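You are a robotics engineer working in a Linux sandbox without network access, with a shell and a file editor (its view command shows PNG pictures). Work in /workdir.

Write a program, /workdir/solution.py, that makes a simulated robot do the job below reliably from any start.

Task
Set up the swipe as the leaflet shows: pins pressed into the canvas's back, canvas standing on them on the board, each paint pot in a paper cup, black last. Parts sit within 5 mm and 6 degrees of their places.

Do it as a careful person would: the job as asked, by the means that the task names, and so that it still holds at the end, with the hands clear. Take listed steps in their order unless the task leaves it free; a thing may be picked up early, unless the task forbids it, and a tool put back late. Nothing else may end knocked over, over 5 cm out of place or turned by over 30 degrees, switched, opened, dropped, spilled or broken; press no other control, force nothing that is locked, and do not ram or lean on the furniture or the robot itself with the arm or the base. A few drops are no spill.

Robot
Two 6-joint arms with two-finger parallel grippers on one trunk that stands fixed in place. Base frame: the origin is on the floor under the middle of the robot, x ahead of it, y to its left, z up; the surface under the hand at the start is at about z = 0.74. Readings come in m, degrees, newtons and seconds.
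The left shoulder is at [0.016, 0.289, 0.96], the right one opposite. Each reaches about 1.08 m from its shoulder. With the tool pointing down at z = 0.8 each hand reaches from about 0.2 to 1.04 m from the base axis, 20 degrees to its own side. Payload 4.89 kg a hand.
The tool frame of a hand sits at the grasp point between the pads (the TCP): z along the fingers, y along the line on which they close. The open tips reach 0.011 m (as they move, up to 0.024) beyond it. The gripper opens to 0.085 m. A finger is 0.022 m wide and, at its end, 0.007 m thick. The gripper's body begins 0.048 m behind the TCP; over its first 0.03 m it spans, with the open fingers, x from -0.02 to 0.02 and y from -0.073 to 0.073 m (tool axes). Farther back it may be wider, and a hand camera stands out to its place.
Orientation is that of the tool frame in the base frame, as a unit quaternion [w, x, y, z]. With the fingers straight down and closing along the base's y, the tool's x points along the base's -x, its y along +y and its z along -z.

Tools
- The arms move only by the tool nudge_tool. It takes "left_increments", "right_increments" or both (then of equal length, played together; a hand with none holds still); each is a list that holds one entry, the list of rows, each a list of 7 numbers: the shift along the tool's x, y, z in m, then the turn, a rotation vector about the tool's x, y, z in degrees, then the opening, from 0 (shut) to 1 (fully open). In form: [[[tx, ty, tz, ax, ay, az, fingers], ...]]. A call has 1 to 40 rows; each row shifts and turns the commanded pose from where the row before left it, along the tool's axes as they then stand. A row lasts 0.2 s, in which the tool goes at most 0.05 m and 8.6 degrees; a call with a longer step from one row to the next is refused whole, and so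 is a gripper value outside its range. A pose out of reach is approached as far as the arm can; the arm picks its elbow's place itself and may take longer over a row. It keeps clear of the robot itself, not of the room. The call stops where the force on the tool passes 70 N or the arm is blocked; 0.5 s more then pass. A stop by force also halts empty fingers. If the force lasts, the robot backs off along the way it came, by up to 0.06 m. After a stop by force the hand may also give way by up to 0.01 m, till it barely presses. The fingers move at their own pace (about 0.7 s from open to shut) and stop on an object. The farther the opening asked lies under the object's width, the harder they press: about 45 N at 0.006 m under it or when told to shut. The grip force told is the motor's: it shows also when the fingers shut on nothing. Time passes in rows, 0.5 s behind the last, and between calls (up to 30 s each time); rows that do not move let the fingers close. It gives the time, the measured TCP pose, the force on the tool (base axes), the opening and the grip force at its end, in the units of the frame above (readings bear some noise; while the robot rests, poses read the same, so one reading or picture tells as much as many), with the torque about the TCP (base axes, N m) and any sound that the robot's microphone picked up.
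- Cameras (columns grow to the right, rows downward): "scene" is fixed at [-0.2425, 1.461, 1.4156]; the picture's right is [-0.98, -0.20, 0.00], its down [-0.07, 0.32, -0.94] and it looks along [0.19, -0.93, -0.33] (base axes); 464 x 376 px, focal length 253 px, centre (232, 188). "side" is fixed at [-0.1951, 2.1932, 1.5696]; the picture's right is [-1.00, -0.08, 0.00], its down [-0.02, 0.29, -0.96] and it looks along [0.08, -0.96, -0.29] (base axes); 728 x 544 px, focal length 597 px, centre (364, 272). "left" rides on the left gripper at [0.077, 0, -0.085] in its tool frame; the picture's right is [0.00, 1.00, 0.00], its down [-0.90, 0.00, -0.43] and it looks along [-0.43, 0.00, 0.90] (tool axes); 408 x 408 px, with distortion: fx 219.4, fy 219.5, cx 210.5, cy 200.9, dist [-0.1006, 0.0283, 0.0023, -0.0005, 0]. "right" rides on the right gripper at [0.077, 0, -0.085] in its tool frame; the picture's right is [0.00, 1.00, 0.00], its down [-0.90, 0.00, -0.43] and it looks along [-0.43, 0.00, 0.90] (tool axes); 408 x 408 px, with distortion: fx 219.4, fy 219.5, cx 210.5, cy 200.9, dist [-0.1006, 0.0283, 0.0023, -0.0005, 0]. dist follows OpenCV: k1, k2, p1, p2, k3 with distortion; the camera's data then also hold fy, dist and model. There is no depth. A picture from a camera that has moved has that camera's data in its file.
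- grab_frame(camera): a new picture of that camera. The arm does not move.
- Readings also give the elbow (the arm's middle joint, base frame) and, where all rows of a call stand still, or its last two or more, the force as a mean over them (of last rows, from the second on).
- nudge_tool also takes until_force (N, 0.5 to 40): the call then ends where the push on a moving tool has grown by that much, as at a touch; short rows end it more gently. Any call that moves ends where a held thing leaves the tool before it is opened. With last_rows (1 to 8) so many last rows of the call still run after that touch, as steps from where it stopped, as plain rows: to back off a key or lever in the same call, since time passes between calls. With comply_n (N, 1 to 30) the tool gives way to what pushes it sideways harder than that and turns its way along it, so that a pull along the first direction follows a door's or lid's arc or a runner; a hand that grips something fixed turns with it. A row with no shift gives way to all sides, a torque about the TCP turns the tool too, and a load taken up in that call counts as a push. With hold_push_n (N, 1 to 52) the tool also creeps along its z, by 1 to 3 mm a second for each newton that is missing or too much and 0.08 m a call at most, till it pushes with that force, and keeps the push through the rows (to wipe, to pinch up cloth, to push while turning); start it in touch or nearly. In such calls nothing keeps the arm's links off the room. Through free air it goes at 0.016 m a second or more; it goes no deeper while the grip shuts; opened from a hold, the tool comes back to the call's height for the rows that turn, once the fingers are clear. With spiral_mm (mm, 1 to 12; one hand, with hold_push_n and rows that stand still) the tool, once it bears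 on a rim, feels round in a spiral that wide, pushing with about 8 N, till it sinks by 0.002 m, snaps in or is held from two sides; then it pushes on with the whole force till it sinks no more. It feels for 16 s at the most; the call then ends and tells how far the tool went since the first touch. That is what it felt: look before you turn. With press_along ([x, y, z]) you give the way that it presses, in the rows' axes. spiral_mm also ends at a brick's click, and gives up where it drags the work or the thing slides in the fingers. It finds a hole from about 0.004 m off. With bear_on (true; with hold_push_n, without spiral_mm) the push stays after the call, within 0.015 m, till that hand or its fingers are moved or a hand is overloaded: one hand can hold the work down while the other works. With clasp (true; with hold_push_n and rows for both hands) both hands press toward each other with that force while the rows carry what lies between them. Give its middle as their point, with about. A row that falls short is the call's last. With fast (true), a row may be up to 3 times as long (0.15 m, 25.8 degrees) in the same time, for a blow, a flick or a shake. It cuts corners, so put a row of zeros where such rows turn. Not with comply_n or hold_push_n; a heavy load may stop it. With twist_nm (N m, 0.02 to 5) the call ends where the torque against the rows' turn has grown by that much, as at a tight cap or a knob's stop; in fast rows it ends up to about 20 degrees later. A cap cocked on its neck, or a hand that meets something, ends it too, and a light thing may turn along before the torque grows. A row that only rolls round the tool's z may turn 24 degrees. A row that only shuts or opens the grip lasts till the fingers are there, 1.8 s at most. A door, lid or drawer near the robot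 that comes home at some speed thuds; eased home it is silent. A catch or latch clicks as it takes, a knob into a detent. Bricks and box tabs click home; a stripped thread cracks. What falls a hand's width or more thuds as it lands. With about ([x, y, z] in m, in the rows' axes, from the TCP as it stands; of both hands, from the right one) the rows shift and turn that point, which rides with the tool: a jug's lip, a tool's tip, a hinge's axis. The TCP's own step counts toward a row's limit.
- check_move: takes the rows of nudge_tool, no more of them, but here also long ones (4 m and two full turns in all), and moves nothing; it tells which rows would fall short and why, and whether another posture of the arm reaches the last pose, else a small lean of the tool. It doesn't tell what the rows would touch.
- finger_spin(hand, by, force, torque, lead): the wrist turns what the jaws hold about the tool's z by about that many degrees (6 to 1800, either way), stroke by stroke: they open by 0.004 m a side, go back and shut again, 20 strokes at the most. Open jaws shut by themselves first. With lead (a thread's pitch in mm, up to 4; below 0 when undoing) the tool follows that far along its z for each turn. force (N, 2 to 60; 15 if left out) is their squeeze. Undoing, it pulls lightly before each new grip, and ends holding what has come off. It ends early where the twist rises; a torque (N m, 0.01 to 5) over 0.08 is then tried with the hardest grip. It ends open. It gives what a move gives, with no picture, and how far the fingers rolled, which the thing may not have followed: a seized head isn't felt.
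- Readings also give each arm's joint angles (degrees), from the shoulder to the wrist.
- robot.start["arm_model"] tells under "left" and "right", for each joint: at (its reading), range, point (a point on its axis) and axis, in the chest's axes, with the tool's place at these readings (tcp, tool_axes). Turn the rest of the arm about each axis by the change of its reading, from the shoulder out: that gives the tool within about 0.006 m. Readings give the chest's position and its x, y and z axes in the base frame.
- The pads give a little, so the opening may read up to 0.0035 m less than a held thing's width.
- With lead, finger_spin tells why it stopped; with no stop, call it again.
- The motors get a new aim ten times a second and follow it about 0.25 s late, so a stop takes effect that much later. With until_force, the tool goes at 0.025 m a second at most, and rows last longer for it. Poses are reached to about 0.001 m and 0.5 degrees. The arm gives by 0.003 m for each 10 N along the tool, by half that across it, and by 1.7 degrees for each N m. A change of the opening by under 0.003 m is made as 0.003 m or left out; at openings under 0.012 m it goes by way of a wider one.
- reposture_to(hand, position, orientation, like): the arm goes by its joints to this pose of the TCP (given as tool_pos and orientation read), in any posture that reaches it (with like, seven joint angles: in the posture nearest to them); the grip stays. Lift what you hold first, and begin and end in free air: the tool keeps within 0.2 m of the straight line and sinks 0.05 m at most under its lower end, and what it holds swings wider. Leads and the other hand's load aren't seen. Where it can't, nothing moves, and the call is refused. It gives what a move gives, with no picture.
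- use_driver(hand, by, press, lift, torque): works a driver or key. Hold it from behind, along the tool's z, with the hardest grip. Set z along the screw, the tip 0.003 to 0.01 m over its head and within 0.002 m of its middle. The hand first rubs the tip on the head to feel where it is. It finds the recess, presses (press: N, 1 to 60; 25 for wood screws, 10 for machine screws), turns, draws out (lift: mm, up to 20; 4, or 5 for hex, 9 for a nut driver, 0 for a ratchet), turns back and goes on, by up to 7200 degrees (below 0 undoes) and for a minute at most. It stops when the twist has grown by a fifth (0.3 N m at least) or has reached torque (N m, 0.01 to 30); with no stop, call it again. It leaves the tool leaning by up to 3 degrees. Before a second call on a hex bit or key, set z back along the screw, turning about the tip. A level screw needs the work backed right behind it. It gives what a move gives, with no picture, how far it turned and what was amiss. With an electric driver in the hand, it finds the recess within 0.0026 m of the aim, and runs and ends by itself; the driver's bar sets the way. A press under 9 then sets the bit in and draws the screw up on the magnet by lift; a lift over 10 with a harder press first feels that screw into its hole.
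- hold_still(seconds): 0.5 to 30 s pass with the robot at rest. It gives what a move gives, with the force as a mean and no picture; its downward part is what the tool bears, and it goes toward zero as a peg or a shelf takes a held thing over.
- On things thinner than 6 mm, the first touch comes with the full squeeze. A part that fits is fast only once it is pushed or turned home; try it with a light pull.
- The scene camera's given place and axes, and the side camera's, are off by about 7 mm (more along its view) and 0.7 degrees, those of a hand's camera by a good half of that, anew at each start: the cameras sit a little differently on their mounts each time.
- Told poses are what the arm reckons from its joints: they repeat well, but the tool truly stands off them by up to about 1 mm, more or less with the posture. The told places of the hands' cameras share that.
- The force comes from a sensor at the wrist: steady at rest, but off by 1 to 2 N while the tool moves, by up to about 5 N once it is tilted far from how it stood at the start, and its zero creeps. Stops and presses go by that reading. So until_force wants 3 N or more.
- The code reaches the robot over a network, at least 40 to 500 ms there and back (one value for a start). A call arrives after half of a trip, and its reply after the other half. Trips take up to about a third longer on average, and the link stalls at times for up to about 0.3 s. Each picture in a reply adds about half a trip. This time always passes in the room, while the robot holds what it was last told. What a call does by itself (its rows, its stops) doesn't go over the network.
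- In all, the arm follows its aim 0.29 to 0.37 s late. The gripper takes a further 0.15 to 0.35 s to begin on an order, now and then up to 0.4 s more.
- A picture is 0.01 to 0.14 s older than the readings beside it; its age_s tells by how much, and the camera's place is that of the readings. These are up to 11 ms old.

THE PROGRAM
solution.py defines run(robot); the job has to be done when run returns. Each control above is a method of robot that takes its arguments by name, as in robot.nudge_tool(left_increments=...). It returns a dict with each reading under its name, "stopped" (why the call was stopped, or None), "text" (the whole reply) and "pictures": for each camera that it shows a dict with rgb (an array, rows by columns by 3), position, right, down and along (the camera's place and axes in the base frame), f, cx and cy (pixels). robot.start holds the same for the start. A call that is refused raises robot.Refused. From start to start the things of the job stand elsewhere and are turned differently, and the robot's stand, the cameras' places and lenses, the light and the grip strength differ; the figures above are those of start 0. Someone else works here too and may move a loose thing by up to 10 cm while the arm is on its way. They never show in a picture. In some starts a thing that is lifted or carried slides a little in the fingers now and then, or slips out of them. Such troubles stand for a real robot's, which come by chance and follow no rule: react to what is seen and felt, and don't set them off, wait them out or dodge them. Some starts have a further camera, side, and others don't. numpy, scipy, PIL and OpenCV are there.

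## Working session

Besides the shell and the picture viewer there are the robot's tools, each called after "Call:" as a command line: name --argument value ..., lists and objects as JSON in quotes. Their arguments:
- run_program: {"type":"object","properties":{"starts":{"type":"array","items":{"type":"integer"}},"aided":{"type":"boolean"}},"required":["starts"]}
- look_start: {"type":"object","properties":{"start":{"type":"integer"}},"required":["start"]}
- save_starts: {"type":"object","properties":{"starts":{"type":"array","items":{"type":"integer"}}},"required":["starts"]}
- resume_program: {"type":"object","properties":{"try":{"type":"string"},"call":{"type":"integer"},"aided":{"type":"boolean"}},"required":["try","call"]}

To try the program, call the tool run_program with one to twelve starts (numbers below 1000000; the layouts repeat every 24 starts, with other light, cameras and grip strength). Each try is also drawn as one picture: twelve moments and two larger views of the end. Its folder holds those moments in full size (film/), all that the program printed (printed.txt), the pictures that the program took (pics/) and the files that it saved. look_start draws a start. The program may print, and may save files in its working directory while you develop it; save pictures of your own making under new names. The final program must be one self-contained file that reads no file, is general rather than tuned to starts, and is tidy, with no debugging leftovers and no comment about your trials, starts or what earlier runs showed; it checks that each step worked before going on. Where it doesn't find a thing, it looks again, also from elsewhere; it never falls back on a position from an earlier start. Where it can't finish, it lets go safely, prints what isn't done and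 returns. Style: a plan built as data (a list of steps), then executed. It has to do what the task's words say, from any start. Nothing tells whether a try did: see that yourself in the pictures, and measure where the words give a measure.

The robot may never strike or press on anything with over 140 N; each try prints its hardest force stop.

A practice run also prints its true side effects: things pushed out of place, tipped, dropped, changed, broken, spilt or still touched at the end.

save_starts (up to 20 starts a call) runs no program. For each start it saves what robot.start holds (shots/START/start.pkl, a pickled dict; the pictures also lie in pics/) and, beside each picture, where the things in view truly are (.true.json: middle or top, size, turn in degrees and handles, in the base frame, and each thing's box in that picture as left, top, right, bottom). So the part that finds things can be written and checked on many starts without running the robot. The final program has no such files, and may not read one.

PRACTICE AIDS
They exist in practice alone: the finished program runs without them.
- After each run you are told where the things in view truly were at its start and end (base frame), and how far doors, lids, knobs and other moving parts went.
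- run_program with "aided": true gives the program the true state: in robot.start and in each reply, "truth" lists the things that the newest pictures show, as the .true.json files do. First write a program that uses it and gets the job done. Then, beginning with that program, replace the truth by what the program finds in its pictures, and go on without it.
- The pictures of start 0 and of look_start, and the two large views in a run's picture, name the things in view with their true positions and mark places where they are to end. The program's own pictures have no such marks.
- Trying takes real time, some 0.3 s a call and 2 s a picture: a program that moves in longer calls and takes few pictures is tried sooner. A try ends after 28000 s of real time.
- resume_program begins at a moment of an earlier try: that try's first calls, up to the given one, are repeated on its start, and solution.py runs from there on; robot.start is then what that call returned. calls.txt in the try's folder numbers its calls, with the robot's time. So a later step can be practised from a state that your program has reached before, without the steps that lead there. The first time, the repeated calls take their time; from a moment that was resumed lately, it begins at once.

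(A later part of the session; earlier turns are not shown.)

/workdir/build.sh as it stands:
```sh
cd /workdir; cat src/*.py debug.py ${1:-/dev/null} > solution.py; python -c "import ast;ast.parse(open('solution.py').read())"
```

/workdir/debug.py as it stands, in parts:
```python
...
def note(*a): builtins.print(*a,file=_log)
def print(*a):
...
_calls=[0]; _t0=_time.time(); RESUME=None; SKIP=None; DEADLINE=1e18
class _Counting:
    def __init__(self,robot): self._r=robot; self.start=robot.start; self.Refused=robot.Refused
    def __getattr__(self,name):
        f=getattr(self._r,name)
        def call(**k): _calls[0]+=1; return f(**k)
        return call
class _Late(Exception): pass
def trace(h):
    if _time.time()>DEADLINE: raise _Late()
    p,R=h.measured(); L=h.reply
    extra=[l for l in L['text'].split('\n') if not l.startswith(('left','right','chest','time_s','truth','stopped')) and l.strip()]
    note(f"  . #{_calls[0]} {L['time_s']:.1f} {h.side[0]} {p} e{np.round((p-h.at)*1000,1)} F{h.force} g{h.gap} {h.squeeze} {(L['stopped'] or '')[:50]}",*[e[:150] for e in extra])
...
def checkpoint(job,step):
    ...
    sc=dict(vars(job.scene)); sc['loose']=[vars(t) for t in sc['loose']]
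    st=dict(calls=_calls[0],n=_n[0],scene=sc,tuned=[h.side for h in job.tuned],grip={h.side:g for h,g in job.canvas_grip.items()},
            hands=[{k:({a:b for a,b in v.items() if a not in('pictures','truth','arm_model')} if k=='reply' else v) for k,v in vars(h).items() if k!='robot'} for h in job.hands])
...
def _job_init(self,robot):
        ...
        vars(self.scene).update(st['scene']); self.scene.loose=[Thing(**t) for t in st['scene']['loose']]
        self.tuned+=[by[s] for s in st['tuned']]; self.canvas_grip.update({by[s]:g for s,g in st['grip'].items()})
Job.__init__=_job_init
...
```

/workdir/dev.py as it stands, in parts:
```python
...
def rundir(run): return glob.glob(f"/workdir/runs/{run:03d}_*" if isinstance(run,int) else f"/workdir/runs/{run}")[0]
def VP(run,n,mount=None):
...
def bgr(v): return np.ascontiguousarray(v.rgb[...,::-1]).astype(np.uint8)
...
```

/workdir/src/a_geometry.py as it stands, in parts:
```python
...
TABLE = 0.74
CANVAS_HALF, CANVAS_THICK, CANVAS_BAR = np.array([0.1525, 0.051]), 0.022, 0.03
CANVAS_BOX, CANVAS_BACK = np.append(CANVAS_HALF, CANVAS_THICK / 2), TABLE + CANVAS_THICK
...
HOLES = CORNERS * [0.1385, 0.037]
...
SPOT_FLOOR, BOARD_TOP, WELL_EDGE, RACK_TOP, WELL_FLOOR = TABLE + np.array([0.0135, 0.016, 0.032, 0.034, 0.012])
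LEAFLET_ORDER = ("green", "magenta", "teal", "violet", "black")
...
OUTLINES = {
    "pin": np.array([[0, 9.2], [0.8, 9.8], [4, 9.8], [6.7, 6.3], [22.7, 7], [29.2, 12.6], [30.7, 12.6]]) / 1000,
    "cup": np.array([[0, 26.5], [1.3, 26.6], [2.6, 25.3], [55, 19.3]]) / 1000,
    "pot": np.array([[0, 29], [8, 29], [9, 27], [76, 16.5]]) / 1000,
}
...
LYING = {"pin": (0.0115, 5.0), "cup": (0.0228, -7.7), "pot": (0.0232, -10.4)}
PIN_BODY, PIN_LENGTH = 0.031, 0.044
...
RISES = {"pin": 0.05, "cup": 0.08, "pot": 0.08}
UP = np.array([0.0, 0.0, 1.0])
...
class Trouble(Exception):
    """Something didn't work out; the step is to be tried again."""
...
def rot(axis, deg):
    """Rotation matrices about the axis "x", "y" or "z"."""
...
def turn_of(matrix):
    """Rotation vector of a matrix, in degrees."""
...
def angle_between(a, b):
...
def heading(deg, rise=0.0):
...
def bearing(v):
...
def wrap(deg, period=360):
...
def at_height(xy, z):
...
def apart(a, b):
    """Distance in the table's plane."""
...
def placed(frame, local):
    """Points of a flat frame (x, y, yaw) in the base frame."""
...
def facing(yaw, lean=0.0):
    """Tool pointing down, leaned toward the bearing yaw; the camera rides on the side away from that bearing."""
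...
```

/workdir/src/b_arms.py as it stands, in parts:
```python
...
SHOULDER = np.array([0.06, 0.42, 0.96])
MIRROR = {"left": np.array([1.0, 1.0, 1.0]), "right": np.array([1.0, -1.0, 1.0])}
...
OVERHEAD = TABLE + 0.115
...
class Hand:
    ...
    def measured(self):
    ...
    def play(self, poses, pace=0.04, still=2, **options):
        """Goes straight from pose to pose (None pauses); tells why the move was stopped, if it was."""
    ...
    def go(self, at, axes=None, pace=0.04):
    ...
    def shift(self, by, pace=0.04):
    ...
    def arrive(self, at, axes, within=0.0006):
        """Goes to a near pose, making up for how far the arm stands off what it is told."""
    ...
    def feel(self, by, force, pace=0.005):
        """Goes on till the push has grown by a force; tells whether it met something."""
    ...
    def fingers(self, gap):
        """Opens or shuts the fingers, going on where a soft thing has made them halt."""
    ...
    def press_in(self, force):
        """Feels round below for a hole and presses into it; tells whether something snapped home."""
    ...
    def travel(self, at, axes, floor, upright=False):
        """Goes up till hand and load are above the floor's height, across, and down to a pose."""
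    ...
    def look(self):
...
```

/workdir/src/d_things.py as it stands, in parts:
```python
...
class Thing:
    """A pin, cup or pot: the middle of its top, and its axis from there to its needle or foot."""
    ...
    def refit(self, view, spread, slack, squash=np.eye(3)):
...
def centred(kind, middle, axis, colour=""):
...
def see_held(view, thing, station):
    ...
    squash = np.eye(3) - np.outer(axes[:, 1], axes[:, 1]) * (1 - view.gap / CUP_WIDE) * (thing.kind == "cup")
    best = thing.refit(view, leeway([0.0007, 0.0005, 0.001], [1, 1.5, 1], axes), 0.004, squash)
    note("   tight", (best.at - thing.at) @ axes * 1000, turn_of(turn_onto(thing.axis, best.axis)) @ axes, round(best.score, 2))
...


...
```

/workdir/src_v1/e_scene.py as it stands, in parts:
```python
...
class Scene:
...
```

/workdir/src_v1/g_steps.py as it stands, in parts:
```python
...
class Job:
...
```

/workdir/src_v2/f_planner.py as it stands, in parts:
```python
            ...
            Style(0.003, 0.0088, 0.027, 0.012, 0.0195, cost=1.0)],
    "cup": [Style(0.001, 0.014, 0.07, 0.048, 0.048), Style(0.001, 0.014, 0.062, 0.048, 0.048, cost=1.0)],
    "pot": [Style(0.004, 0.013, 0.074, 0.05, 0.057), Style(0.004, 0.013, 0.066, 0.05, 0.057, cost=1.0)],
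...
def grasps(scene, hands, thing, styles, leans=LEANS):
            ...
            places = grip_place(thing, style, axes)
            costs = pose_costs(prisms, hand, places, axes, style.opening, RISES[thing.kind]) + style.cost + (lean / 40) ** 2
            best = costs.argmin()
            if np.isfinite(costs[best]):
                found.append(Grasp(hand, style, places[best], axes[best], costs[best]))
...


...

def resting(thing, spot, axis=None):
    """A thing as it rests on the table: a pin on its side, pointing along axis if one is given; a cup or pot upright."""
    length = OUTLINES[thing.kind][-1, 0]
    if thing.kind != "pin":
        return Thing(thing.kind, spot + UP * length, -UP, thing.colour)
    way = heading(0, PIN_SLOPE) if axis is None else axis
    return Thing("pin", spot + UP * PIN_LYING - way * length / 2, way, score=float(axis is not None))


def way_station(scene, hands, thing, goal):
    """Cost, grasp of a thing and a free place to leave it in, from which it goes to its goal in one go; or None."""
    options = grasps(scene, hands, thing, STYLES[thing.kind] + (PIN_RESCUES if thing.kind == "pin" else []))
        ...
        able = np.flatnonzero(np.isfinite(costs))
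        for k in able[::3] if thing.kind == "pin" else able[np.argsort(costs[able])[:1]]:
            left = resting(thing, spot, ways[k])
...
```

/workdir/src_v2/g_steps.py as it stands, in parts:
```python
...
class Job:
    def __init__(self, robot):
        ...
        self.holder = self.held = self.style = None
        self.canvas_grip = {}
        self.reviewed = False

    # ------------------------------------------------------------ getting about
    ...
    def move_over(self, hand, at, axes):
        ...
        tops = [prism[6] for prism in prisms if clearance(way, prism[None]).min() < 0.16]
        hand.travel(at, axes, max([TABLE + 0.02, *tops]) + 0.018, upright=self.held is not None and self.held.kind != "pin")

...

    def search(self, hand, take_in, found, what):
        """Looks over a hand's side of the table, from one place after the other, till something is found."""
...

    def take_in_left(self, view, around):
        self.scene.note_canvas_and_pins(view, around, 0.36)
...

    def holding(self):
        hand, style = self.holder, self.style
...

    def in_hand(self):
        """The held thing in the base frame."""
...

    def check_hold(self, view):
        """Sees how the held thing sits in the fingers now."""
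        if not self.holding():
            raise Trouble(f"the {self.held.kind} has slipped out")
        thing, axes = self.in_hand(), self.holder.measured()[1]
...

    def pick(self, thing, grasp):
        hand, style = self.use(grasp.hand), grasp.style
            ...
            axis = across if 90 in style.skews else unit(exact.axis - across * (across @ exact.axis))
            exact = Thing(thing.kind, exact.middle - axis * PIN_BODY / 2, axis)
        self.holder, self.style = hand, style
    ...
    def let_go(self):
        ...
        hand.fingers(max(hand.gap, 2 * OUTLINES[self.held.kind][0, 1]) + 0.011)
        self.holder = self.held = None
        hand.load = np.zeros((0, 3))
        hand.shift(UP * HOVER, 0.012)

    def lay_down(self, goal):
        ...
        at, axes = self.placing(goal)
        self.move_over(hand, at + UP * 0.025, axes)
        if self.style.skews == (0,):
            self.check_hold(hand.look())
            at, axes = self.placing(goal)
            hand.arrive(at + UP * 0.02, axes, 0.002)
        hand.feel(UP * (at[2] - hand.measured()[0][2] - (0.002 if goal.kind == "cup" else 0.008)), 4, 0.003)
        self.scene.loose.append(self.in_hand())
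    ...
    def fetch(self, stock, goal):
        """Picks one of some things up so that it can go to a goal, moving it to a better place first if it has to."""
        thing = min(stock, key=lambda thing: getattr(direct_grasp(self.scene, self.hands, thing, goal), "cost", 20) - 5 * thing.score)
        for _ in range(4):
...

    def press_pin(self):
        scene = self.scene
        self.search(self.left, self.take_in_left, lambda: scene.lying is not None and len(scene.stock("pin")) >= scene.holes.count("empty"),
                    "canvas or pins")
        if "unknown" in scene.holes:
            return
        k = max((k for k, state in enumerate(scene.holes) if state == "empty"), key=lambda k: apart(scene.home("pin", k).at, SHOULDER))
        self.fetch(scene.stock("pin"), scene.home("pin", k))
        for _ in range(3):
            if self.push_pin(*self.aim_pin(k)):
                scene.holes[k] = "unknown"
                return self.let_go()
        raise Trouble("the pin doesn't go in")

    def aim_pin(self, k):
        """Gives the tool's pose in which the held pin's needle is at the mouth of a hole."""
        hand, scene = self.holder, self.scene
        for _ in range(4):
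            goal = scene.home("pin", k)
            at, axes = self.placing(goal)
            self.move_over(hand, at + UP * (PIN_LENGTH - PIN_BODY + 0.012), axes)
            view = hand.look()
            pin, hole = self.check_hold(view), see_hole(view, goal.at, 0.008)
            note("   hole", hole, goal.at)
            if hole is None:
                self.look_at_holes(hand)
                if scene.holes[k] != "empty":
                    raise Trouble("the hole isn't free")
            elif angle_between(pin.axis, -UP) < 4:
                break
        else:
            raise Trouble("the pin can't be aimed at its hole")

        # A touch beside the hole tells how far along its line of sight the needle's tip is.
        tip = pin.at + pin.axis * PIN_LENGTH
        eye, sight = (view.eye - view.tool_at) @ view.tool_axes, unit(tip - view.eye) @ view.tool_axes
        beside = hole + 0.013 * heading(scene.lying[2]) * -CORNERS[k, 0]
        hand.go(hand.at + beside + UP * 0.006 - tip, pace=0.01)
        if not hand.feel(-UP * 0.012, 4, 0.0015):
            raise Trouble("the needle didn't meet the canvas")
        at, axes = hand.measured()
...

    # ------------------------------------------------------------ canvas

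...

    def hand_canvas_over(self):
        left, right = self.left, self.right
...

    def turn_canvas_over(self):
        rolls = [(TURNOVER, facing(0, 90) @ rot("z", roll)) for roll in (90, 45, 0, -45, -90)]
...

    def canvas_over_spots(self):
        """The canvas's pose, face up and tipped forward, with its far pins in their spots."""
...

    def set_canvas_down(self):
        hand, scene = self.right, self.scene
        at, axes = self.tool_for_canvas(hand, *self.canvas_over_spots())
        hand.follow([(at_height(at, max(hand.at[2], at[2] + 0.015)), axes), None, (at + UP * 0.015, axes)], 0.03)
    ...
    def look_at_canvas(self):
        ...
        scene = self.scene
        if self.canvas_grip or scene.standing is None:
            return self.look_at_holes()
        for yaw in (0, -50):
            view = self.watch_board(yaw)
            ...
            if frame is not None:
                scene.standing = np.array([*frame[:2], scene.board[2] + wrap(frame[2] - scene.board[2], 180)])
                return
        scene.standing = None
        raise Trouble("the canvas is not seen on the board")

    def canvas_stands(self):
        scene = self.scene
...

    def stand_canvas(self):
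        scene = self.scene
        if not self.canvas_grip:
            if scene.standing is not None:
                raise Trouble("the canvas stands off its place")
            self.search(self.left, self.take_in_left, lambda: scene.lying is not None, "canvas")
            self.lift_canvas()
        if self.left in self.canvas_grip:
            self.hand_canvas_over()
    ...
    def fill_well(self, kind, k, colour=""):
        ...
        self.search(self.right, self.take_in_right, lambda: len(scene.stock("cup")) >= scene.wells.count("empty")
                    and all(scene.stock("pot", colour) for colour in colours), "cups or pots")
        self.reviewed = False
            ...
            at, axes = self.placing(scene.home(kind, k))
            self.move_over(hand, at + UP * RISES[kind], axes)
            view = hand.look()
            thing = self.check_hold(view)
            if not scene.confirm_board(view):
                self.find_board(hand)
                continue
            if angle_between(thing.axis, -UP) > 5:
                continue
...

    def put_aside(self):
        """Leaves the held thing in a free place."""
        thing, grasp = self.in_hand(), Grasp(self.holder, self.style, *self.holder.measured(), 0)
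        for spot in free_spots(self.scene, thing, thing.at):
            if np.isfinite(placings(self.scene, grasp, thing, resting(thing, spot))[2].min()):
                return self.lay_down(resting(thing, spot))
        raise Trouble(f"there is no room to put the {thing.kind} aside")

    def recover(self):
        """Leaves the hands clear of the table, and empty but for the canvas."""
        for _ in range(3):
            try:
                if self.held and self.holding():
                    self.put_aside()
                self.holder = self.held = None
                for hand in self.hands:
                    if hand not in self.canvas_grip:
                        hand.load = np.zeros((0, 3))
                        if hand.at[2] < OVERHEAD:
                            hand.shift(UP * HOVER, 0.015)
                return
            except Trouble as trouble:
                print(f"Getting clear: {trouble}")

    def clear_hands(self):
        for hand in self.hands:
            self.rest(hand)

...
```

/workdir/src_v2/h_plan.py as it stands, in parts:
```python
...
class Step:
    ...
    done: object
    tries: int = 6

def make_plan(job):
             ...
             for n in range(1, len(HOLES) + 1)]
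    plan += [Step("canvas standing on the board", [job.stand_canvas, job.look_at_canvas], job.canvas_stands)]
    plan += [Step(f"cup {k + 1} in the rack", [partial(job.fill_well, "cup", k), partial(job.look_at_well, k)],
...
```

```bash
cd /workdir; python - <<'E'
def sub(f,a,b):
    s=open('src/'+f).read(); assert s.count(a)==1,(f,a,s.count(a)); open('src/'+f,'w').write(s.replace(a,b))
def between(f,a,b,new):
    s=open('src/'+f).read(); i=s.index(a); j=s.index(b,i); open('src/'+f,'w').write(s[:i]+new+s[j:])
P='f_planner.py'
sub(P,'''"cup": [Style(0.001, 0.014, 0.07, 0.048, 0.048), Style(0.001, 0.014, 0.062, 0.048, 0.048, cost=1.0)],''','''"cup": [Style(0.001, 0.019, 0.07, 0.048, 0.048), Style(0.001, 0.019, 0.062, 0.048, 0.048, cost=1.0)],''')
sub(P,'''+ style.cost + (lean / 40) ** 2
''','''+ style.cost + (lean / 40) ** 2
            costs += 1.5 * (thing.at[1] * MIRROR[hand.side][1] < -0.1)
''')
between(P,'def resting','def way_station','''def resting(thing, spot, axis=None):
    """A thing as it is to rest on the table: a cup or pot upright; a pin, or what is upside down, on its side and along axis."""
    if thing.kind != "pin" and thing.axis[2] < 0.7:
        return Thing(thing.kind, spot + UP * OUTLINES[thing.kind][-1, 0], -UP, thing.colour)
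    height, slope = LYING[thing.kind]
    lying = centred(thing.kind, spot + UP * height, heading(0, slope) if axis is None else axis, thing.colour)
    lying.score = float(axis is not None)
    return lying


''')
sub(P,'''        for k in able[::3] if thing.kind == "pin" else able[np.argsort(costs[able])[:1]]:''','''        for k in able[np.argsort(costs[able])[:1]] if resting(thing, spot).upright else able[::3]:''')
G='g_steps.py'
sub(G,'''        self.canvas_grip = {}
        self.reviewed = False
''','''        self.lost = []
        self.canvas_grip = {}
        self.canvas_placed = self.reviewed = False
''')
sub(G,'''        hand.travel(at, axes, max([TABLE + 0.02, *tops]) + 0.018, upright=self.held is not None and self.held.kind != "pin")''',
'''        upright = self.held is not None and self.held.kind != "pin" and self.in_hand().upright
        hand.travel(at, axes, max([TABLE + 0.02, *tops]) + 0.018, upright)''')
between(G,'    def search(self','    def take_in_left','''    def search(self, hand, take_in, found):
        """Looks where something was lost, then over a hand's side of the table from one place after the other, till all is found."""
        side = MIRROR[hand.side][1]
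        while self.lost:
            around = self.lost.pop()
            for distance, yaw in ((0.34, 0), (0.42, 50 * side)):
                if not found():
                    take_in(self.overlook(self.hand_near(around), around, distance, yaw, 4), around)
        for x, y, yaw, lean in VANTAGES:
            if not found():
                around = np.array([x, self.scene.board[1] / 2 + side * (y + 0.1 * (side < 0))])
                take_in(self.overlook(self.use(hand), around, 0.42, side * yaw, lean), around)

''')
between(G,'    def holding(self)','    def in_hand','')
between(G,'    def check_hold','    def pick(','''    def gripping(self):
        """Whether the fingers' readings speak for a thing between them; a cup is too soft to tell."""
        hand, style = self.holder, self.style
        return self.held.kind == "cup" or hand.gap > min(style.closing + 0.001, style.width - 0.004) and hand.squeeze > 5

    def forget_held(self):
        self.holder.load = np.zeros((0, 3))
        self.holder = self.held = None

    def check_hold(self):
        """Sees how the held thing sits in the fingers now, and gives the picture."""
        hand, thing = self.holder, self.in_hand()
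        view = hand.look()
        seen = see_held(view, thing, self.style.station) if self.gripping() else None
        truth_note(view, thing, seen)
        if seen is None or thing.kind == "cup" and seen.score < 0.55 and hand.squeeze < 0.8:
            self.forget_held()
            self.lost.append(thing.middle)
            raise Trouble(f"the {thing.kind} has slipped out")
        if seen.score > 0.55:
            self.hold(seen)
        return view

    def carry(self, at, axes):
        """Takes the held thing to a pose of the tool, and gives the picture from there."""
        for _ in range(3):
            try:
                self.move_over(self.holder, at, axes)
                return self.check_hold()
            except Slip:
                self.check_hold()
        raise Trouble(f"the {self.held.kind} doesn't stay in the fingers")

''')
sub(G,'''        if not self.holding():
            raise Trouble(f"the fingers missed the {thing.kind}")''','''        if not self.gripping():
            self.forget_held()
            hand.fingers(style.opening)
            raise Trouble(f"the fingers missed the {thing.kind}")''')
sub(G,'''            exact = Thing(thing.kind, exact.middle - axis * PIN_BODY / 2, axis)''','''            exact = centred(thing.kind, exact.middle, axis)''')
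sub(G,'''        self.holder = self.held = None
        hand.load = np.zeros((0, 3))
        hand.shift(UP * HOVER, 0.012)''','''        self.forget_held()
        hand.shift(UP * HOVER, 0.012)''')
sub(G,'''        self.move_over(hand, at + UP * 0.025, axes)
        if self.style.skews == (0,):
            self.check_hold(hand.look())
            at, axes = self.placing(goal)
            hand.arrive(at + UP * 0.02, axes, 0.002)
''','''        self.carry(at + UP * 0.025, axes)
        at, axes = self.placing(goal)
        hand.arrive(at + UP * 0.02, axes, 0.002)
''')
sub(G,'''        thing = min(stock, key=''','''        if not stock:
            raise Trouble(f"no {goal.kind} for it is found")
        thing = min(stock, key=''')
between(G,'    def press_pin','    # ------------------------------------------------------------ canvas','''    def press_pin(self):
        scene = self.scene
        self.search(self.left, self.take_in_left, lambda: scene.lying is not None and len(scene.stock("pin")) >= scene.holes.count("empty"))
        if scene.lying is None:
            raise Trouble("the canvas is not found")
        if "unknown" in scene.holes:
            return
        k = max((k for k, state in enumerate(scene.holes) if state == "empty"), key=lambda k: apart(scene.home("pin", k).at, SHOULDER))
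        self.fetch(scene.stock("pin"), scene.home("pin", k))
        hand = self.holder
        for _ in range(3):
            at, axes = self.aim_pin(k)
            hand.arrive(at + UP * 0.003, axes)
            snapped = hand.press_in(26)
            depth = at[2] - hand.at[2]
            note("   pressed", snapped, (hand.at - at) * 1000, hand.reply["time_s"], hand.reply["stopped"])
            if snapped or depth > PIN_LENGTH - PIN_BODY and apart(hand.at, at) < 0.006:
                scene.holes[k] = "unknown"
                return self.let_go()
            hand.shift(UP * (max(depth, 0) + 0.012), 0.005)
        raise Trouble("the pin doesn't go in")

    def aim_pin(self, k):
        """Gives the tool's pose in which the held pin's needle is at the mouth of a hole."""
        scene = self.scene
        for _ in range(4):
            goal = scene.home("pin", k)
            at, axes = self.placing(goal)
            view = self.carry(at + UP * (PIN_LENGTH - PIN_BODY + 0.012), axes)
            pin, hole = self.in_hand(), see_hole(view, goal.at, 0.008)
            note("   hole", hole, goal.at)
            if hole is None:
                self.look_at_holes(self.holder)
                if scene.holes[k] != "empty":
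                    raise Trouble("the hole isn't free")
            elif angle_between(pin.axis, -UP) < 4:
                return view.tool_at + hole - (pin.at + pin.axis * PIN_LENGTH), view.tool_axes
        raise Trouble("the pin can't be aimed at its hole")

''')
between(G,'    def hand_canvas_over','    def turn_canvas_over','''    def grip_edge(self, at, axes, roll):
        """The right hand, from just before the canvas's near edge, slides onto it and shuts."""
        hand, (grip, level) = self.right, self.edge_grip(at, axes, roll)
        ahead = heading(bearing(level[:, 2])) * 0.04
        hand.go(grip - ahead, level)
        hand.arrive(grip - ahead, level, 0.0015)
        if hand.feel(ahead, 5):
            hand.shift(-ahead)
            raise Trouble("the fingers met the canvas's edge")
        self.grip_canvas(hand, CANVAS_THICK, at, axes)

    def hand_canvas_over(self):
        left, right = self.left, self.right
        at, axes = self.canvas_pose(left)
        grip, level = self.edge_grip(at, axes, 1)
        right.opening = 0.055
        if apart(right.at, grip) > 0.15:
            right.travel(grip + [-0.09, -0.22, 0.1], level, OVERHEAD)
        right.go(grip + [-0.09, 0, 0.05], level)
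        seen = fit_box(right.look(), CANVAS_BOX, at, axes, leeway([0.004, 0.002, 0.004], [1, 6, 1], axes), 0.012)
        note("   handover", (seen[0] - at) * 1000, turn_of(seen[1] @ axes.T), seen[2])
        self.grip_edge(*(seen[:2] if seen[2] > 0.5 else (at, axes)), 1)
        self.release_canvas(left, CANVAS_BAR + 0.015)
        left.shift(UP * 0.07, 0.02)
        left.travel(RESTS["left"], facing(0), left.at[2] - 0.03)

    def retake_canvas(self):
        """The right hand takes the canvas that stands on its pins."""
        hand, (at, axes) = self.use(self.right), self.canvas_on_toes(self.scene.standing, rot("x", 180))
        grip, level = self.edge_grip(at, axes, -1)
        hand.opening = 0.05
        self.move_over(hand, grip - heading(bearing(level[:, 2])) * 0.05, level)
        self.grip_edge(at, axes, -1)
        self.scene.standing = None
        hand.shift(UP * 0.015, 0.01)

''')
between(G,'    def canvas_over_spots','    def set_canvas_down','''    def canvas_on_toes(self, frame, like):
        """The canvas's pose in a frame on the board, face up and tipped forward onto its far pins, the way round that is like some axes."""
        toe = np.array([0, HOLES[-1, 1] + OUTLINES["pin"][0, 1], -CANVAS_BOX[2] - PIN_BODY])
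        tipped = rot("z", frame[2]) @ rot("x", -CANVAS_TILT)
        at = at_height(placed(frame, toe[:2]), SPOT_FLOOR) - tipped @ toe
        return at, max((tipped @ rot(axis, 180) for axis in "xy"), key=lambda flipped: np.trace(flipped.T @ like))

    def tool_over_spots(self):
        return self.tool_for_canvas(self.right, *self.canvas_on_toes(self.scene.board, self.canvas_pose(self.right)[1]))

    def watch_board(self, yaw=0.0):
        if not self.canvas_grip:
            self.use(self.left)
        return self.overlook(self.left, placed(self.scene.board, [0, 0.02]), 0.38, yaw, 4)

''')
s=open('src/'+G).read().replace('self.tool_for_canvas(hand, *self.canvas_over_spots())','self.tool_over_spots()'); open('src/'+G,'w').write(s)
sub(G,'''        if self.canvas_grip or scene.standing is None:
            return self.look_at_holes()
''','''        self.canvas_placed = False
        if self.canvas_grip or scene.standing is None:
            return self.look_at_holes()
''')
sub(G,'''wrap(frame[2] - scene.board[2], 180)])
                return
''','''wrap(frame[2] - scene.board[2], 180)])
                self.canvas_placed = apart(placed(scene.standing, HOLES), placed(scene.board, HOLES)).max() < 0.004
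                return
''')
between(G,'    def canvas_stands','    def stand_canvas','')
sub(G,'''        if not self.canvas_grip:
            if scene.standing is not None:
                raise Trouble("the canvas stands off its place")
            self.search(self.left, self.take_in_left, lambda: scene.lying is not None, "canvas")
            self.lift_canvas()
''','''        if not self.canvas_grip and scene.standing is not None:
            self.retake_canvas()
        if not self.canvas_grip:
            self.search(self.left, self.take_in_left, lambda: scene.lying is not None)
            if scene.lying is None:
                raise Trouble("the canvas is not found")
            self.lift_canvas()
''')
sub(G,'''for colour in colours), "cups or pots")''','''for colour in colours))''')
sub(G,'''            self.move_over(hand, at + UP * RISES[kind], axes)
            view = hand.look()
            thing = self.check_hold(view)
            if not scene.confirm_board(view):''','''            if not scene.confirm_board(self.carry(at + UP * RISES[kind], axes)):''')
sub(G,'''            if angle_between(thing.axis, -UP) > 5:''','''            if angle_between(self.in_hand().axis, -UP) > 5:''')
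between(G,'    def put_aside','    def clear_hands','''    def put_aside(self):
        """Leaves the held thing in a free place, as it rests best, or else as it is held."""
        hand, thing = self.holder, self.in_hand()
        spots = free_spots(self.scene, thing, thing.at)
        for spot in spots:
            if np.isfinite(placings(self.scene, Grasp(hand, self.style, *hand.measured(), 0), thing, resting(thing, spot))[2].min()):
                return self.lay_down(resting(thing, spot))
        self.carry(spots[0] + UP * 0.1, hand.axes)
        hand.feel(-UP * 0.1, 4)
        self.lost.append(spots[0])
        return self.let_go()

    def recover(self):
        """Leaves the hands clear of the table, and empty but for the canvas."""
        for _ in range(3):
            try:
                if self.held:
                    self.check_hold()
                    self.put_aside()
                for hand in self.hands:
                    if hand not in self.canvas_grip and hand.at[2] < OVERHEAD:
                        hand.shift(UP * HOVER, 0.015)
                return
            except Trouble as trouble:
                print(f"Getting clear: {trouble}")

''')
sub('h_plan.py','job.canvas_stands)]','lambda: job.canvas_placed)]')
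sub('h_plan.py','tries: int = 6','tries: int = 8')
s=open('debug.py').read()
s=s.replace('''_n=[0]
''','''_n=[0]
def truth_note(view,thing,seen):
    ts=[t for t in (view.truth or []) if thing.kind in t['name'] and thing.colour in t['name']]
    if ts:
        ref=lambda x: x.at+x.axis*{'pin':0.022,'cup':0.0275,'pot':0.038}[x.kind]
        t=min(ts,key=lambda t:np.linalg.norm(ref(thing)-t['centre']))
        note('   TRUTH',thing.kind,'prior-true',np.round((ref(thing)-t['centre'])@view.tool_axes*1000,1),'tilt',round(angle_between(thing.axis,-UP)),t.get('tilt'),
             *(['seen-true',np.round((ref(seen)-t['centre'])@view.tool_axes*1000,1),round(angle_between(seen.axis,-UP))] if seen else ['gone',t['centre']]))
''')
s=s.replace("grip={h.side:g","extra=dict(canvas_placed=job.canvas_placed,lost=job.lost),grip={h.side:g")
s=s.replace("        self.tuned+=","        vars(self).update(st['extra']); self.tuned+=")
open('debug.py','w').write(s)
E
grep -n "PIN_OUTLINE\|CUP_RADIUS\|POT_RADIUS\|PIN_LYING\|PIN_SLOPE\|holding()\|CUP_FOOT\|POT_FOOT" src/*.py
python - <<'E'
import pickle
for n in range(24): print(n,pickle.load(open(f'/workdir/shots/{n}/start.pkl','rb'))['left_tool_pos'][:2],end='; ')
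E
```

```text
src/a_geometry.py:25:SPOT_RADIUS, WELL_RADIUS = 0.012, 0.0237
src/c_vision.py:185:    ring = fit_ring(view, "light", centre, SPOT_RADIUS, -1)
src/c_vision.py:186:    return ring[0] if ring and ring[2] > 0.6 and abs(ring[1] - SPOT_RADIUS) < 0.002 else None
0 [0.5488, 0.1131]; 1 [0.5822, 0.1586]; 2 [0.6467, 0.2429]; 3 [0.5281, 0.188]; 4 [0.5869, 0.2445]; 5 [0.6192, 0.1536]; 6 [0.5441, 0.135]; 7 [0.5509, 0.1041]; 8 [0.7038, 0.3772]; 9 [0.5317, 0.1763]; 10 [0.7072, 0.2998]; 11 [0.556, 0.069]; 12 [0.6152, 0.1912]; 13 [0.6411, 0.0814]; 14 [0.6572, 0.2709]; 15 [0.548, 0.1206]; 16 [0.6126, 0.2918]; 17 [0.5714, 0.2595]; 18 [0.5331, 0.1748]; 19 [0.5133, 0.2253]; 20 [0.6522, 0.2559]; 21 [0.5353, 0.165]; 22 [0.5335, 0.1728]; 23 [0.522, 0.2024]; 
```

```bash
cd /workdir; python - <<'E'
import dev
from dev import *
dev.truth_note=lambda *a:0
held=[];free=[]
for run in ['017_start6','017_start7','017_start8','017_start9','017_start0','017_start1','017_start3','018_start7']:
    for f in sorted(glob.glob(rundir(run)+'/v*.pkl')):
        v=VP(run,int(f[-7:-4]))
        cups=[t for t in v.truth if 'cup' in t['name'] and np.linalg.norm(t['centre']-v.tool_at)<0.04]
        if cups and 0.046<v.gap<0.051:
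            t=cups[0]
            if t['tilt']>3: continue
            c=centred('cup',np.array(t['centre']),-UP); s=see_held(v,c,0.001)
            print(run,v.number,v.gap,round(s.score,2),np.round((s.middle-c.middle)@v.tool_axes*1000,1),round(angle_between(s.axis,-UP),1))
        elif not cups and v.tool_at[2]<0.97 and v.gap>0.06 and len(free)<60 and angle_between(v.tool_axes[:,2],-UP)<30:
            v.gap=0.048; c=Thing('cup',v.tool_at+UP*0.003,-UP); free.append(round(see_held(v,c,0.001).score,2))
print(sorted(free))
E
```

```text
017_start6 14 0.049 0.93 [0.5 0.1 0.4] 0.6
017_start6 18 0.0493 0.89 [-0.   0.1  0.2] 0.1
017_start6 28 0.049 0.92 [-2.7 -0.4  0.2] 5.5
017_start6 32 0.0493 0.93 [0.1 0.2 0. ] 0.3
017_start7 14 0.0487 0.93 [ 0.1 -0.6  0.1] 0.6
017_start8 16 0.0488 0.93 [ 0.2  0.6 -0.4] 0.8
017_start9 14 0.0492 0.79 [-0.6 -0.7 -0.4] 1.1
017_start0 59 0.0487 0.93 [ 0.2  0.2 -0.5] 0.4
017_start1 47 0.0484 0.86 [ 0.3 -0.4  0.8] 0.4
017_start3 56 0.0488 0.82 [1.3 0.2 1.3] 1.4
[0.13, 0.21, 0.24, 0.25, 0.25, 0.28, 0.31, 0.32, 0.33, 0.34, 0.34, 0.35, 0.36, 0.36, 0.37, 0.39, 0.41, 0.41, 0.42, 0.42, 0.42, 0.42, 0.43, 0.43, 0.44, 0.45, 0.45, 0.45, 0.46, 0.46, 0.47, 0.48, 0.49, 0.5, 0.5, 0.51, 0.51, 0.51, 0.55, 0.56, 0.56, 0.58, 0.62, 0.62, 0.63, 0.65, 0.67, 0.68, 0.69, 0.7, 0.71, 0.71, 0.72, 0.75, 0.76, 0.77, 0.79, 0.83, 0.84, 0.88]
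```

```bash
cd /workdir; grep -E "^(GAP|UP)" runs/018_start7/log.txt | cut -c1-80 | grep -v "0.052 "; grep -h -A12 "hover cup" runs/017_start*/log.txt | grep -oE "g0\.04[0-9]+ [0-9.]+" | sort | uniq -c | awk '{printf "%s %s(%s); ",$2,$3,$1}'; python - <<'E'
import dev
from dev import *
free=[];ims=[]
for run in ['017_start6','017_start7','017_start8','017_start9','017_start0','017_start1','017_start3']:
    for f in sorted(glob.glob(rundir(run)+'/v*.pkl')):
        v=VP(run,int(f[-7:-4]))
        cups=[t for t in v.truth if 'cup' in t['name'] and np.linalg.norm(t['centre']-v.tool_at)<0.1]
        if not cups and v.tool_at[2]<0.97 and v.gap>0.06 and angle_between(v.tool_axes[:,2],-UP)<30:
            v.gap=0.048; c=Thing('cup',v.tool_at+UP*0.003,-UP); ax=v.tool_axes
            sq=np.eye(3)-np.outer(ax[:,1],ax[:,1])*0.1
            free.append(round(c.refit(v,leeway([0.0007, 0.0005, 0.001], [1, 1.5, 1], ax),0.004,sq).score,2))
print(sorted(free))
for run,n in (('017_start6',28),('017_start9',14),('017_start3',56),('017_start0',59)): ims.append(bgr(VP(run,n))[130:400,80:340])
sheet(ims,cols=4,s=1.5)
E
```

```text
GAP [ 0.6628 -0.4046] 0.048 0.0475 2.2
GAP [ 0.6628 -0.4046] 0.044 0.0451 4.8
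UP 0.0449 4.1
UP 0.0449 4.4
GAP [ 0.7625 -0.3765] 0.048 0.0475 2.8
GAP [ 0.7625 -0.3765] 0.044 0.0451 4.4
GAP [ 0.7625 -0.3765] 0.04 0.0413 2.8
UP 0.0413 2.9
UP 0.0413 3.0
GAP [ 0.6609 -0.4861] 0.048 0.048 2.2
GAP [ 0.6609 -0.4861] 0.044 0.0451 3.9
GAP [ 0.6609 -0.4861] 0.04 0.0408 1.9
GAP [ 0.6609 -0.4861] 0.034 0.036 6.4
UP 0.036 6.4
UP 0.036 6.4
GAP [ 0.7527 -0.4664] 0.048 0.0487 0.8
GAP [ 0.7527 -0.4664] 0.044 0.0444 1.6
GAP [ 0.7527 -0.4664] 0.04 0.0408 4.5
GAP [ 0.7527 -0.4664] 0.034 0.0365 8.5
GAP [ 0.7527 -0.4664] 0.027 0.03 12.6
GAP [ 0.7527 -0.4664] 0.02 0.0235 14.8
UP 0.0235 14.1
UP 0.0235 13.7
GAP [ 0.6747 -0.6115] 0.048 0.0475 3.1
GAP [ 0.6747 -0.6115] 0.044 0.0451 4.1
GAP [ 0.6747 -0.6115] 0.04 0.0408 1.8
GAP [ 0.6747 -0.6115] 0.034 0.0348 1.7
GAP [ 0.6747 -0.6115] 0.027 0.0295 9.0
GAP [ 0.6747 -0.6115] 0.02 0.024 14.1
GAP [ 0.6747 -0.6115] 0.0 0.0192 30.8
UP 0.0192 30.9
UP 0.0192 30.7
g0.0476 0.0(1); g0.0479 0.0(1); g0.0483 0.1(1); g0.0484 0.9(1); g0.0484 1.6(1); g0.0484 1.8(1); g0.0487 0.4(1); g0.0487 0.9(1); g0.0487 1.2(2); g0.0487 1.3(1); g0.0487 1.7(1); g0.0487 2.0(1); g0.0488 0.9(1); g0.0488 1.1(1); g0.0488 1.2(1); g0.0488 1.3(2); g0.0488 1.4(1); g0.0488 2.1(2); g0.0488 2.4(1); g0.049 1.4(1); g0.049 1.5(1); g0.049 1.6(1); g0.049 1.7(2); g0.049 2.0(2); g0.049 2.5(1); g0.0491 0.9(1); g0.0492 1.3(3); g0.0492 1.7(1); g0.0492 1.9(1); g0.0493 0.4(1); g0.0493 1.2(1); g0.0493 1.4(1); g0.0493 1.6(2); g0.0493 1.7(1); [0.05, 0.07, 0.11, 0.12, 0.17, 0.18, 0.18, 0.19, 0.21, 0.21, 0.21, 0.22, 0.22, 0.22, 0.22, 0.23, 0.23, 0.24, 0.24, 0.24, 0.24, 0.25, 0.26, 0.26, 0.26, 0.26, 0.27, 0.27, 0.27, 0.27, 0.27, 0.27, 0.27, 0.28, 0.29, 0.29, 0.3, 0.3, 0.3, 0.3, 0.31, 0.31, 0.31, 0.31, 0.31, 0.31, 0.31, 0.31, 0.32, 0.32, 0.32, 0.32, 0.32, 0.32, 0.32, 0.32, 0.33, 0.33, 0.33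, 0.33, 0.34, 0.34, 0.34, 0.35, 0.35, 0.35, 0.36, 0.36, 0.36, 0.36, 0.37, 0.37, 0.37, 0.37, 0.37, 0.37, 0.37, 0.38, 0.38, 0.38, 0.38, 0.38, 0.38, 0.39, 0.39, 0.39, 0.39, 0.4, 0.4, 0.4, 0.41, 0.41, 0.41, 0.41, 0.41, 0.41, 0.41, 0.41, 0.41, 0.42, 0.42, 0.42, 0.43, 0.43, 0.43, 0.43, 0.44, 0.44, 0.44, 0.45, 0.45, 0.45, 0.46, 0.46, 0.46, 0.46, 0.46, 0.46, 0.46, 0.46, 0.46, 0.46, 0.47, 0.47, 0.47, 0.47, 0.47, 0.47, 0.47, 0.47, 0.48, 0.49, 0.49, 0.49, 0.49, 0.49, 0.49, 0.49, 0.49, 0.49, 0.5, 0.5, 0.5, 0.5, 0.51, 0.52, 0.52, 0.52, 0.52, 0.52, 0.52, 0.53, 0.53, 0.53, 0.54, 0.54, 0.54, 0.54, 0.55, 0.55, 0.56, 0.57, 0.57, 0.57, 0.58, 0.58, 0.59, 0.59, 0.6, 0.6, 0.6, 0.6, 0.6, 0.61, 0.61, 0.61, 0.61, 0.61, 0.62, 0.62, 0.62, 0.62, 0.63, 0.64, 0.65, 0.66, 0.66, 0.67, 0.68, 0.7, 0.71, 0.76, 0.81]
```

View /workdir/pics/a.png

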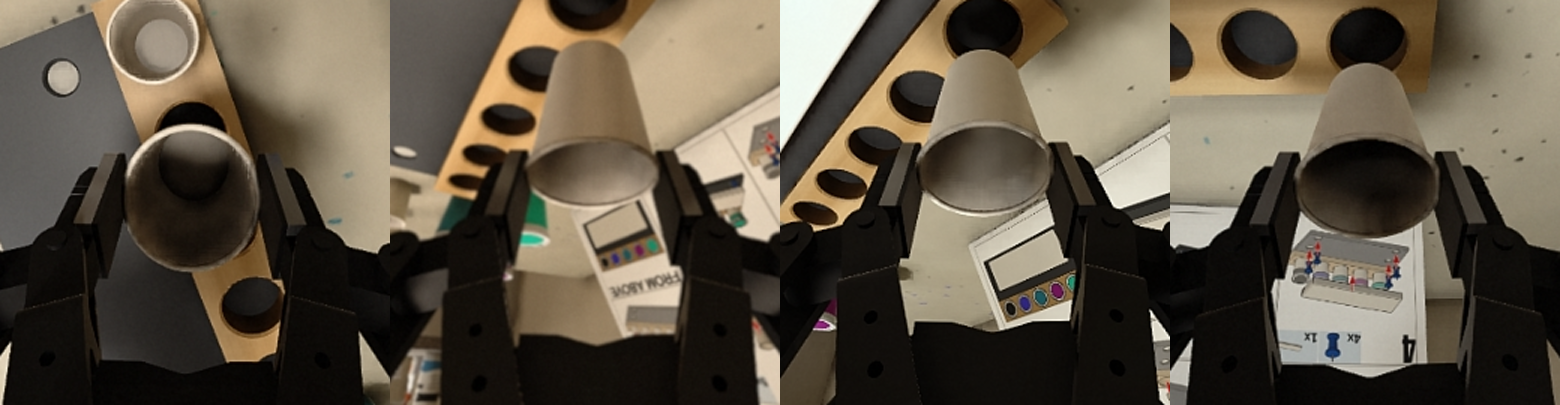

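```bash
cd /workdir; python - <<'E'
def sub(f,a,b):
    s=open('src/'+f).read(); assert s.count(a)==1,(f,a,s.count(a)); open('src/'+f,'w').write(s.replace(a,b))
sub('d_things.py','leeway([0.0007, 0.0005, 0.001], [1, 1.5, 1], axes)','leeway([0.0007, 0.0005, 0.001], [0.3, 0.3, 0.3] if thing.kind == "cup" else [1, 1, 1], axes)')
sub('g_steps.py','seen.score < 0.55 and hand.squeeze < 0.8','seen.score < 0.8 and hand.squeeze < 0.3')
s=open('debug.py').read()
s=s.replace("        def call(**k): _calls[0]+=1; return f(**k)","""        def call(**k):
            _calls[0]+=1
            if _drop and name=='nudge_tool':
                rows=[v for n,v in k.items() if n.endswith('increments')][0][0]
                n=min(_drop.pop(),len(rows)-4); note('   DROP at row',n,'of',len(rows))
                rows[n:]=[r[:6]+[min(r[6]+0.2,1)] for r in rows[n:]]
            return f(**k)""")
s=s.replace("class _Counting:","_drop=[]\nclass _Counting:")
s+='''
_STARTS=[0.5488,0.5822,0.6467,0.5281,0.5869,0.6192,0.5441,0.5509,0.7038,0.5317,0.7072,0.556,0.6152,0.6411,0.6572,0.548,0.6126,0.5714,0.5331,0.5133,0.6522,0.5353,0.5335,0.522]
def which(job):
    x=round(job.left.robot.start['left_tool_pos'][0],4)
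    return _STARTS.index(x) if x in _STARTS else -1
'''
open('debug.py','w').write(s)
E
cat > mode.py <<E
DEADLINE=$(( $(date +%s) + 2000 ))
def SKIP(job,name):
    w=which(job)
    if w in (8,10,13,14,20): return 'cup' in name or 'looked' in name
    return 'pin' in name or 'canvas' in name or 'looked' in name
def drops(job):
    sc=job.scene; hand=job.use(job.right); rng=np.random.default_rng(which(job))
    job.search(hand,job.take_in_right,lambda:len(sc.stock('cup'))>=5 and all(sc.stock('pot',c) for c in LEAFLET_ORDER))
    things=list(sc.loose); rng.shuffle(things)
    for i,thing in enumerate(things):
        try:
            near=min([t for t in sc.loose if (t.kind,t.colour)==(thing.kind,thing.colour)],key=lambda t:apart(t.at,thing.at))
            goal=sc.home(thing.kind,i%5)
            job.fetch([near],goal); hand=job.holder
            at,axes=job.placing(goal); start=hand.at.copy()
            _drop.append(int(rng.integers(3,13)))
            try: job.move_over(hand,at+UP*0.08,axes)
            except Trouble as t: note('>>',t)
            job.forget_held(); hand.play([],still=8)
            v=job.overlook(hand,(start+at)/2,0.45,0,4)
            ts=[t for t in v.truth if thing.kind in t['name'] and thing.colour in t['name']]
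            note('DROPPED',thing.kind,thing.colour,start[:2],[(t['centre'],t['tilt']) for t in ts])
            ts=[t for t in ts if all(apart(t['centre'],o.at)>0.01 for o in sc.loose+seen_)]
            if ts:
                c=np.array(ts[0]['centre']); seen_.append(Thing('cup',c,-UP))
                for d,yaw in ((0.34,0),(0.4,-50),(0.25,30)): job.overlook(hand,c,d,yaw,4)
        except (Trouble,ValueError) as t:
            note('>>',t); job.recover()
seen_=[]
_plan2=make_plan
def make_plan(job):
    plan=_plan2(job)
    if which(job) in (17,18): return plan[:2]+[Step('drops',[lambda:drops(job)],lambda:False,1)]
    return plan
E
sh build.sh mode.py
```

```text
(no output)
```

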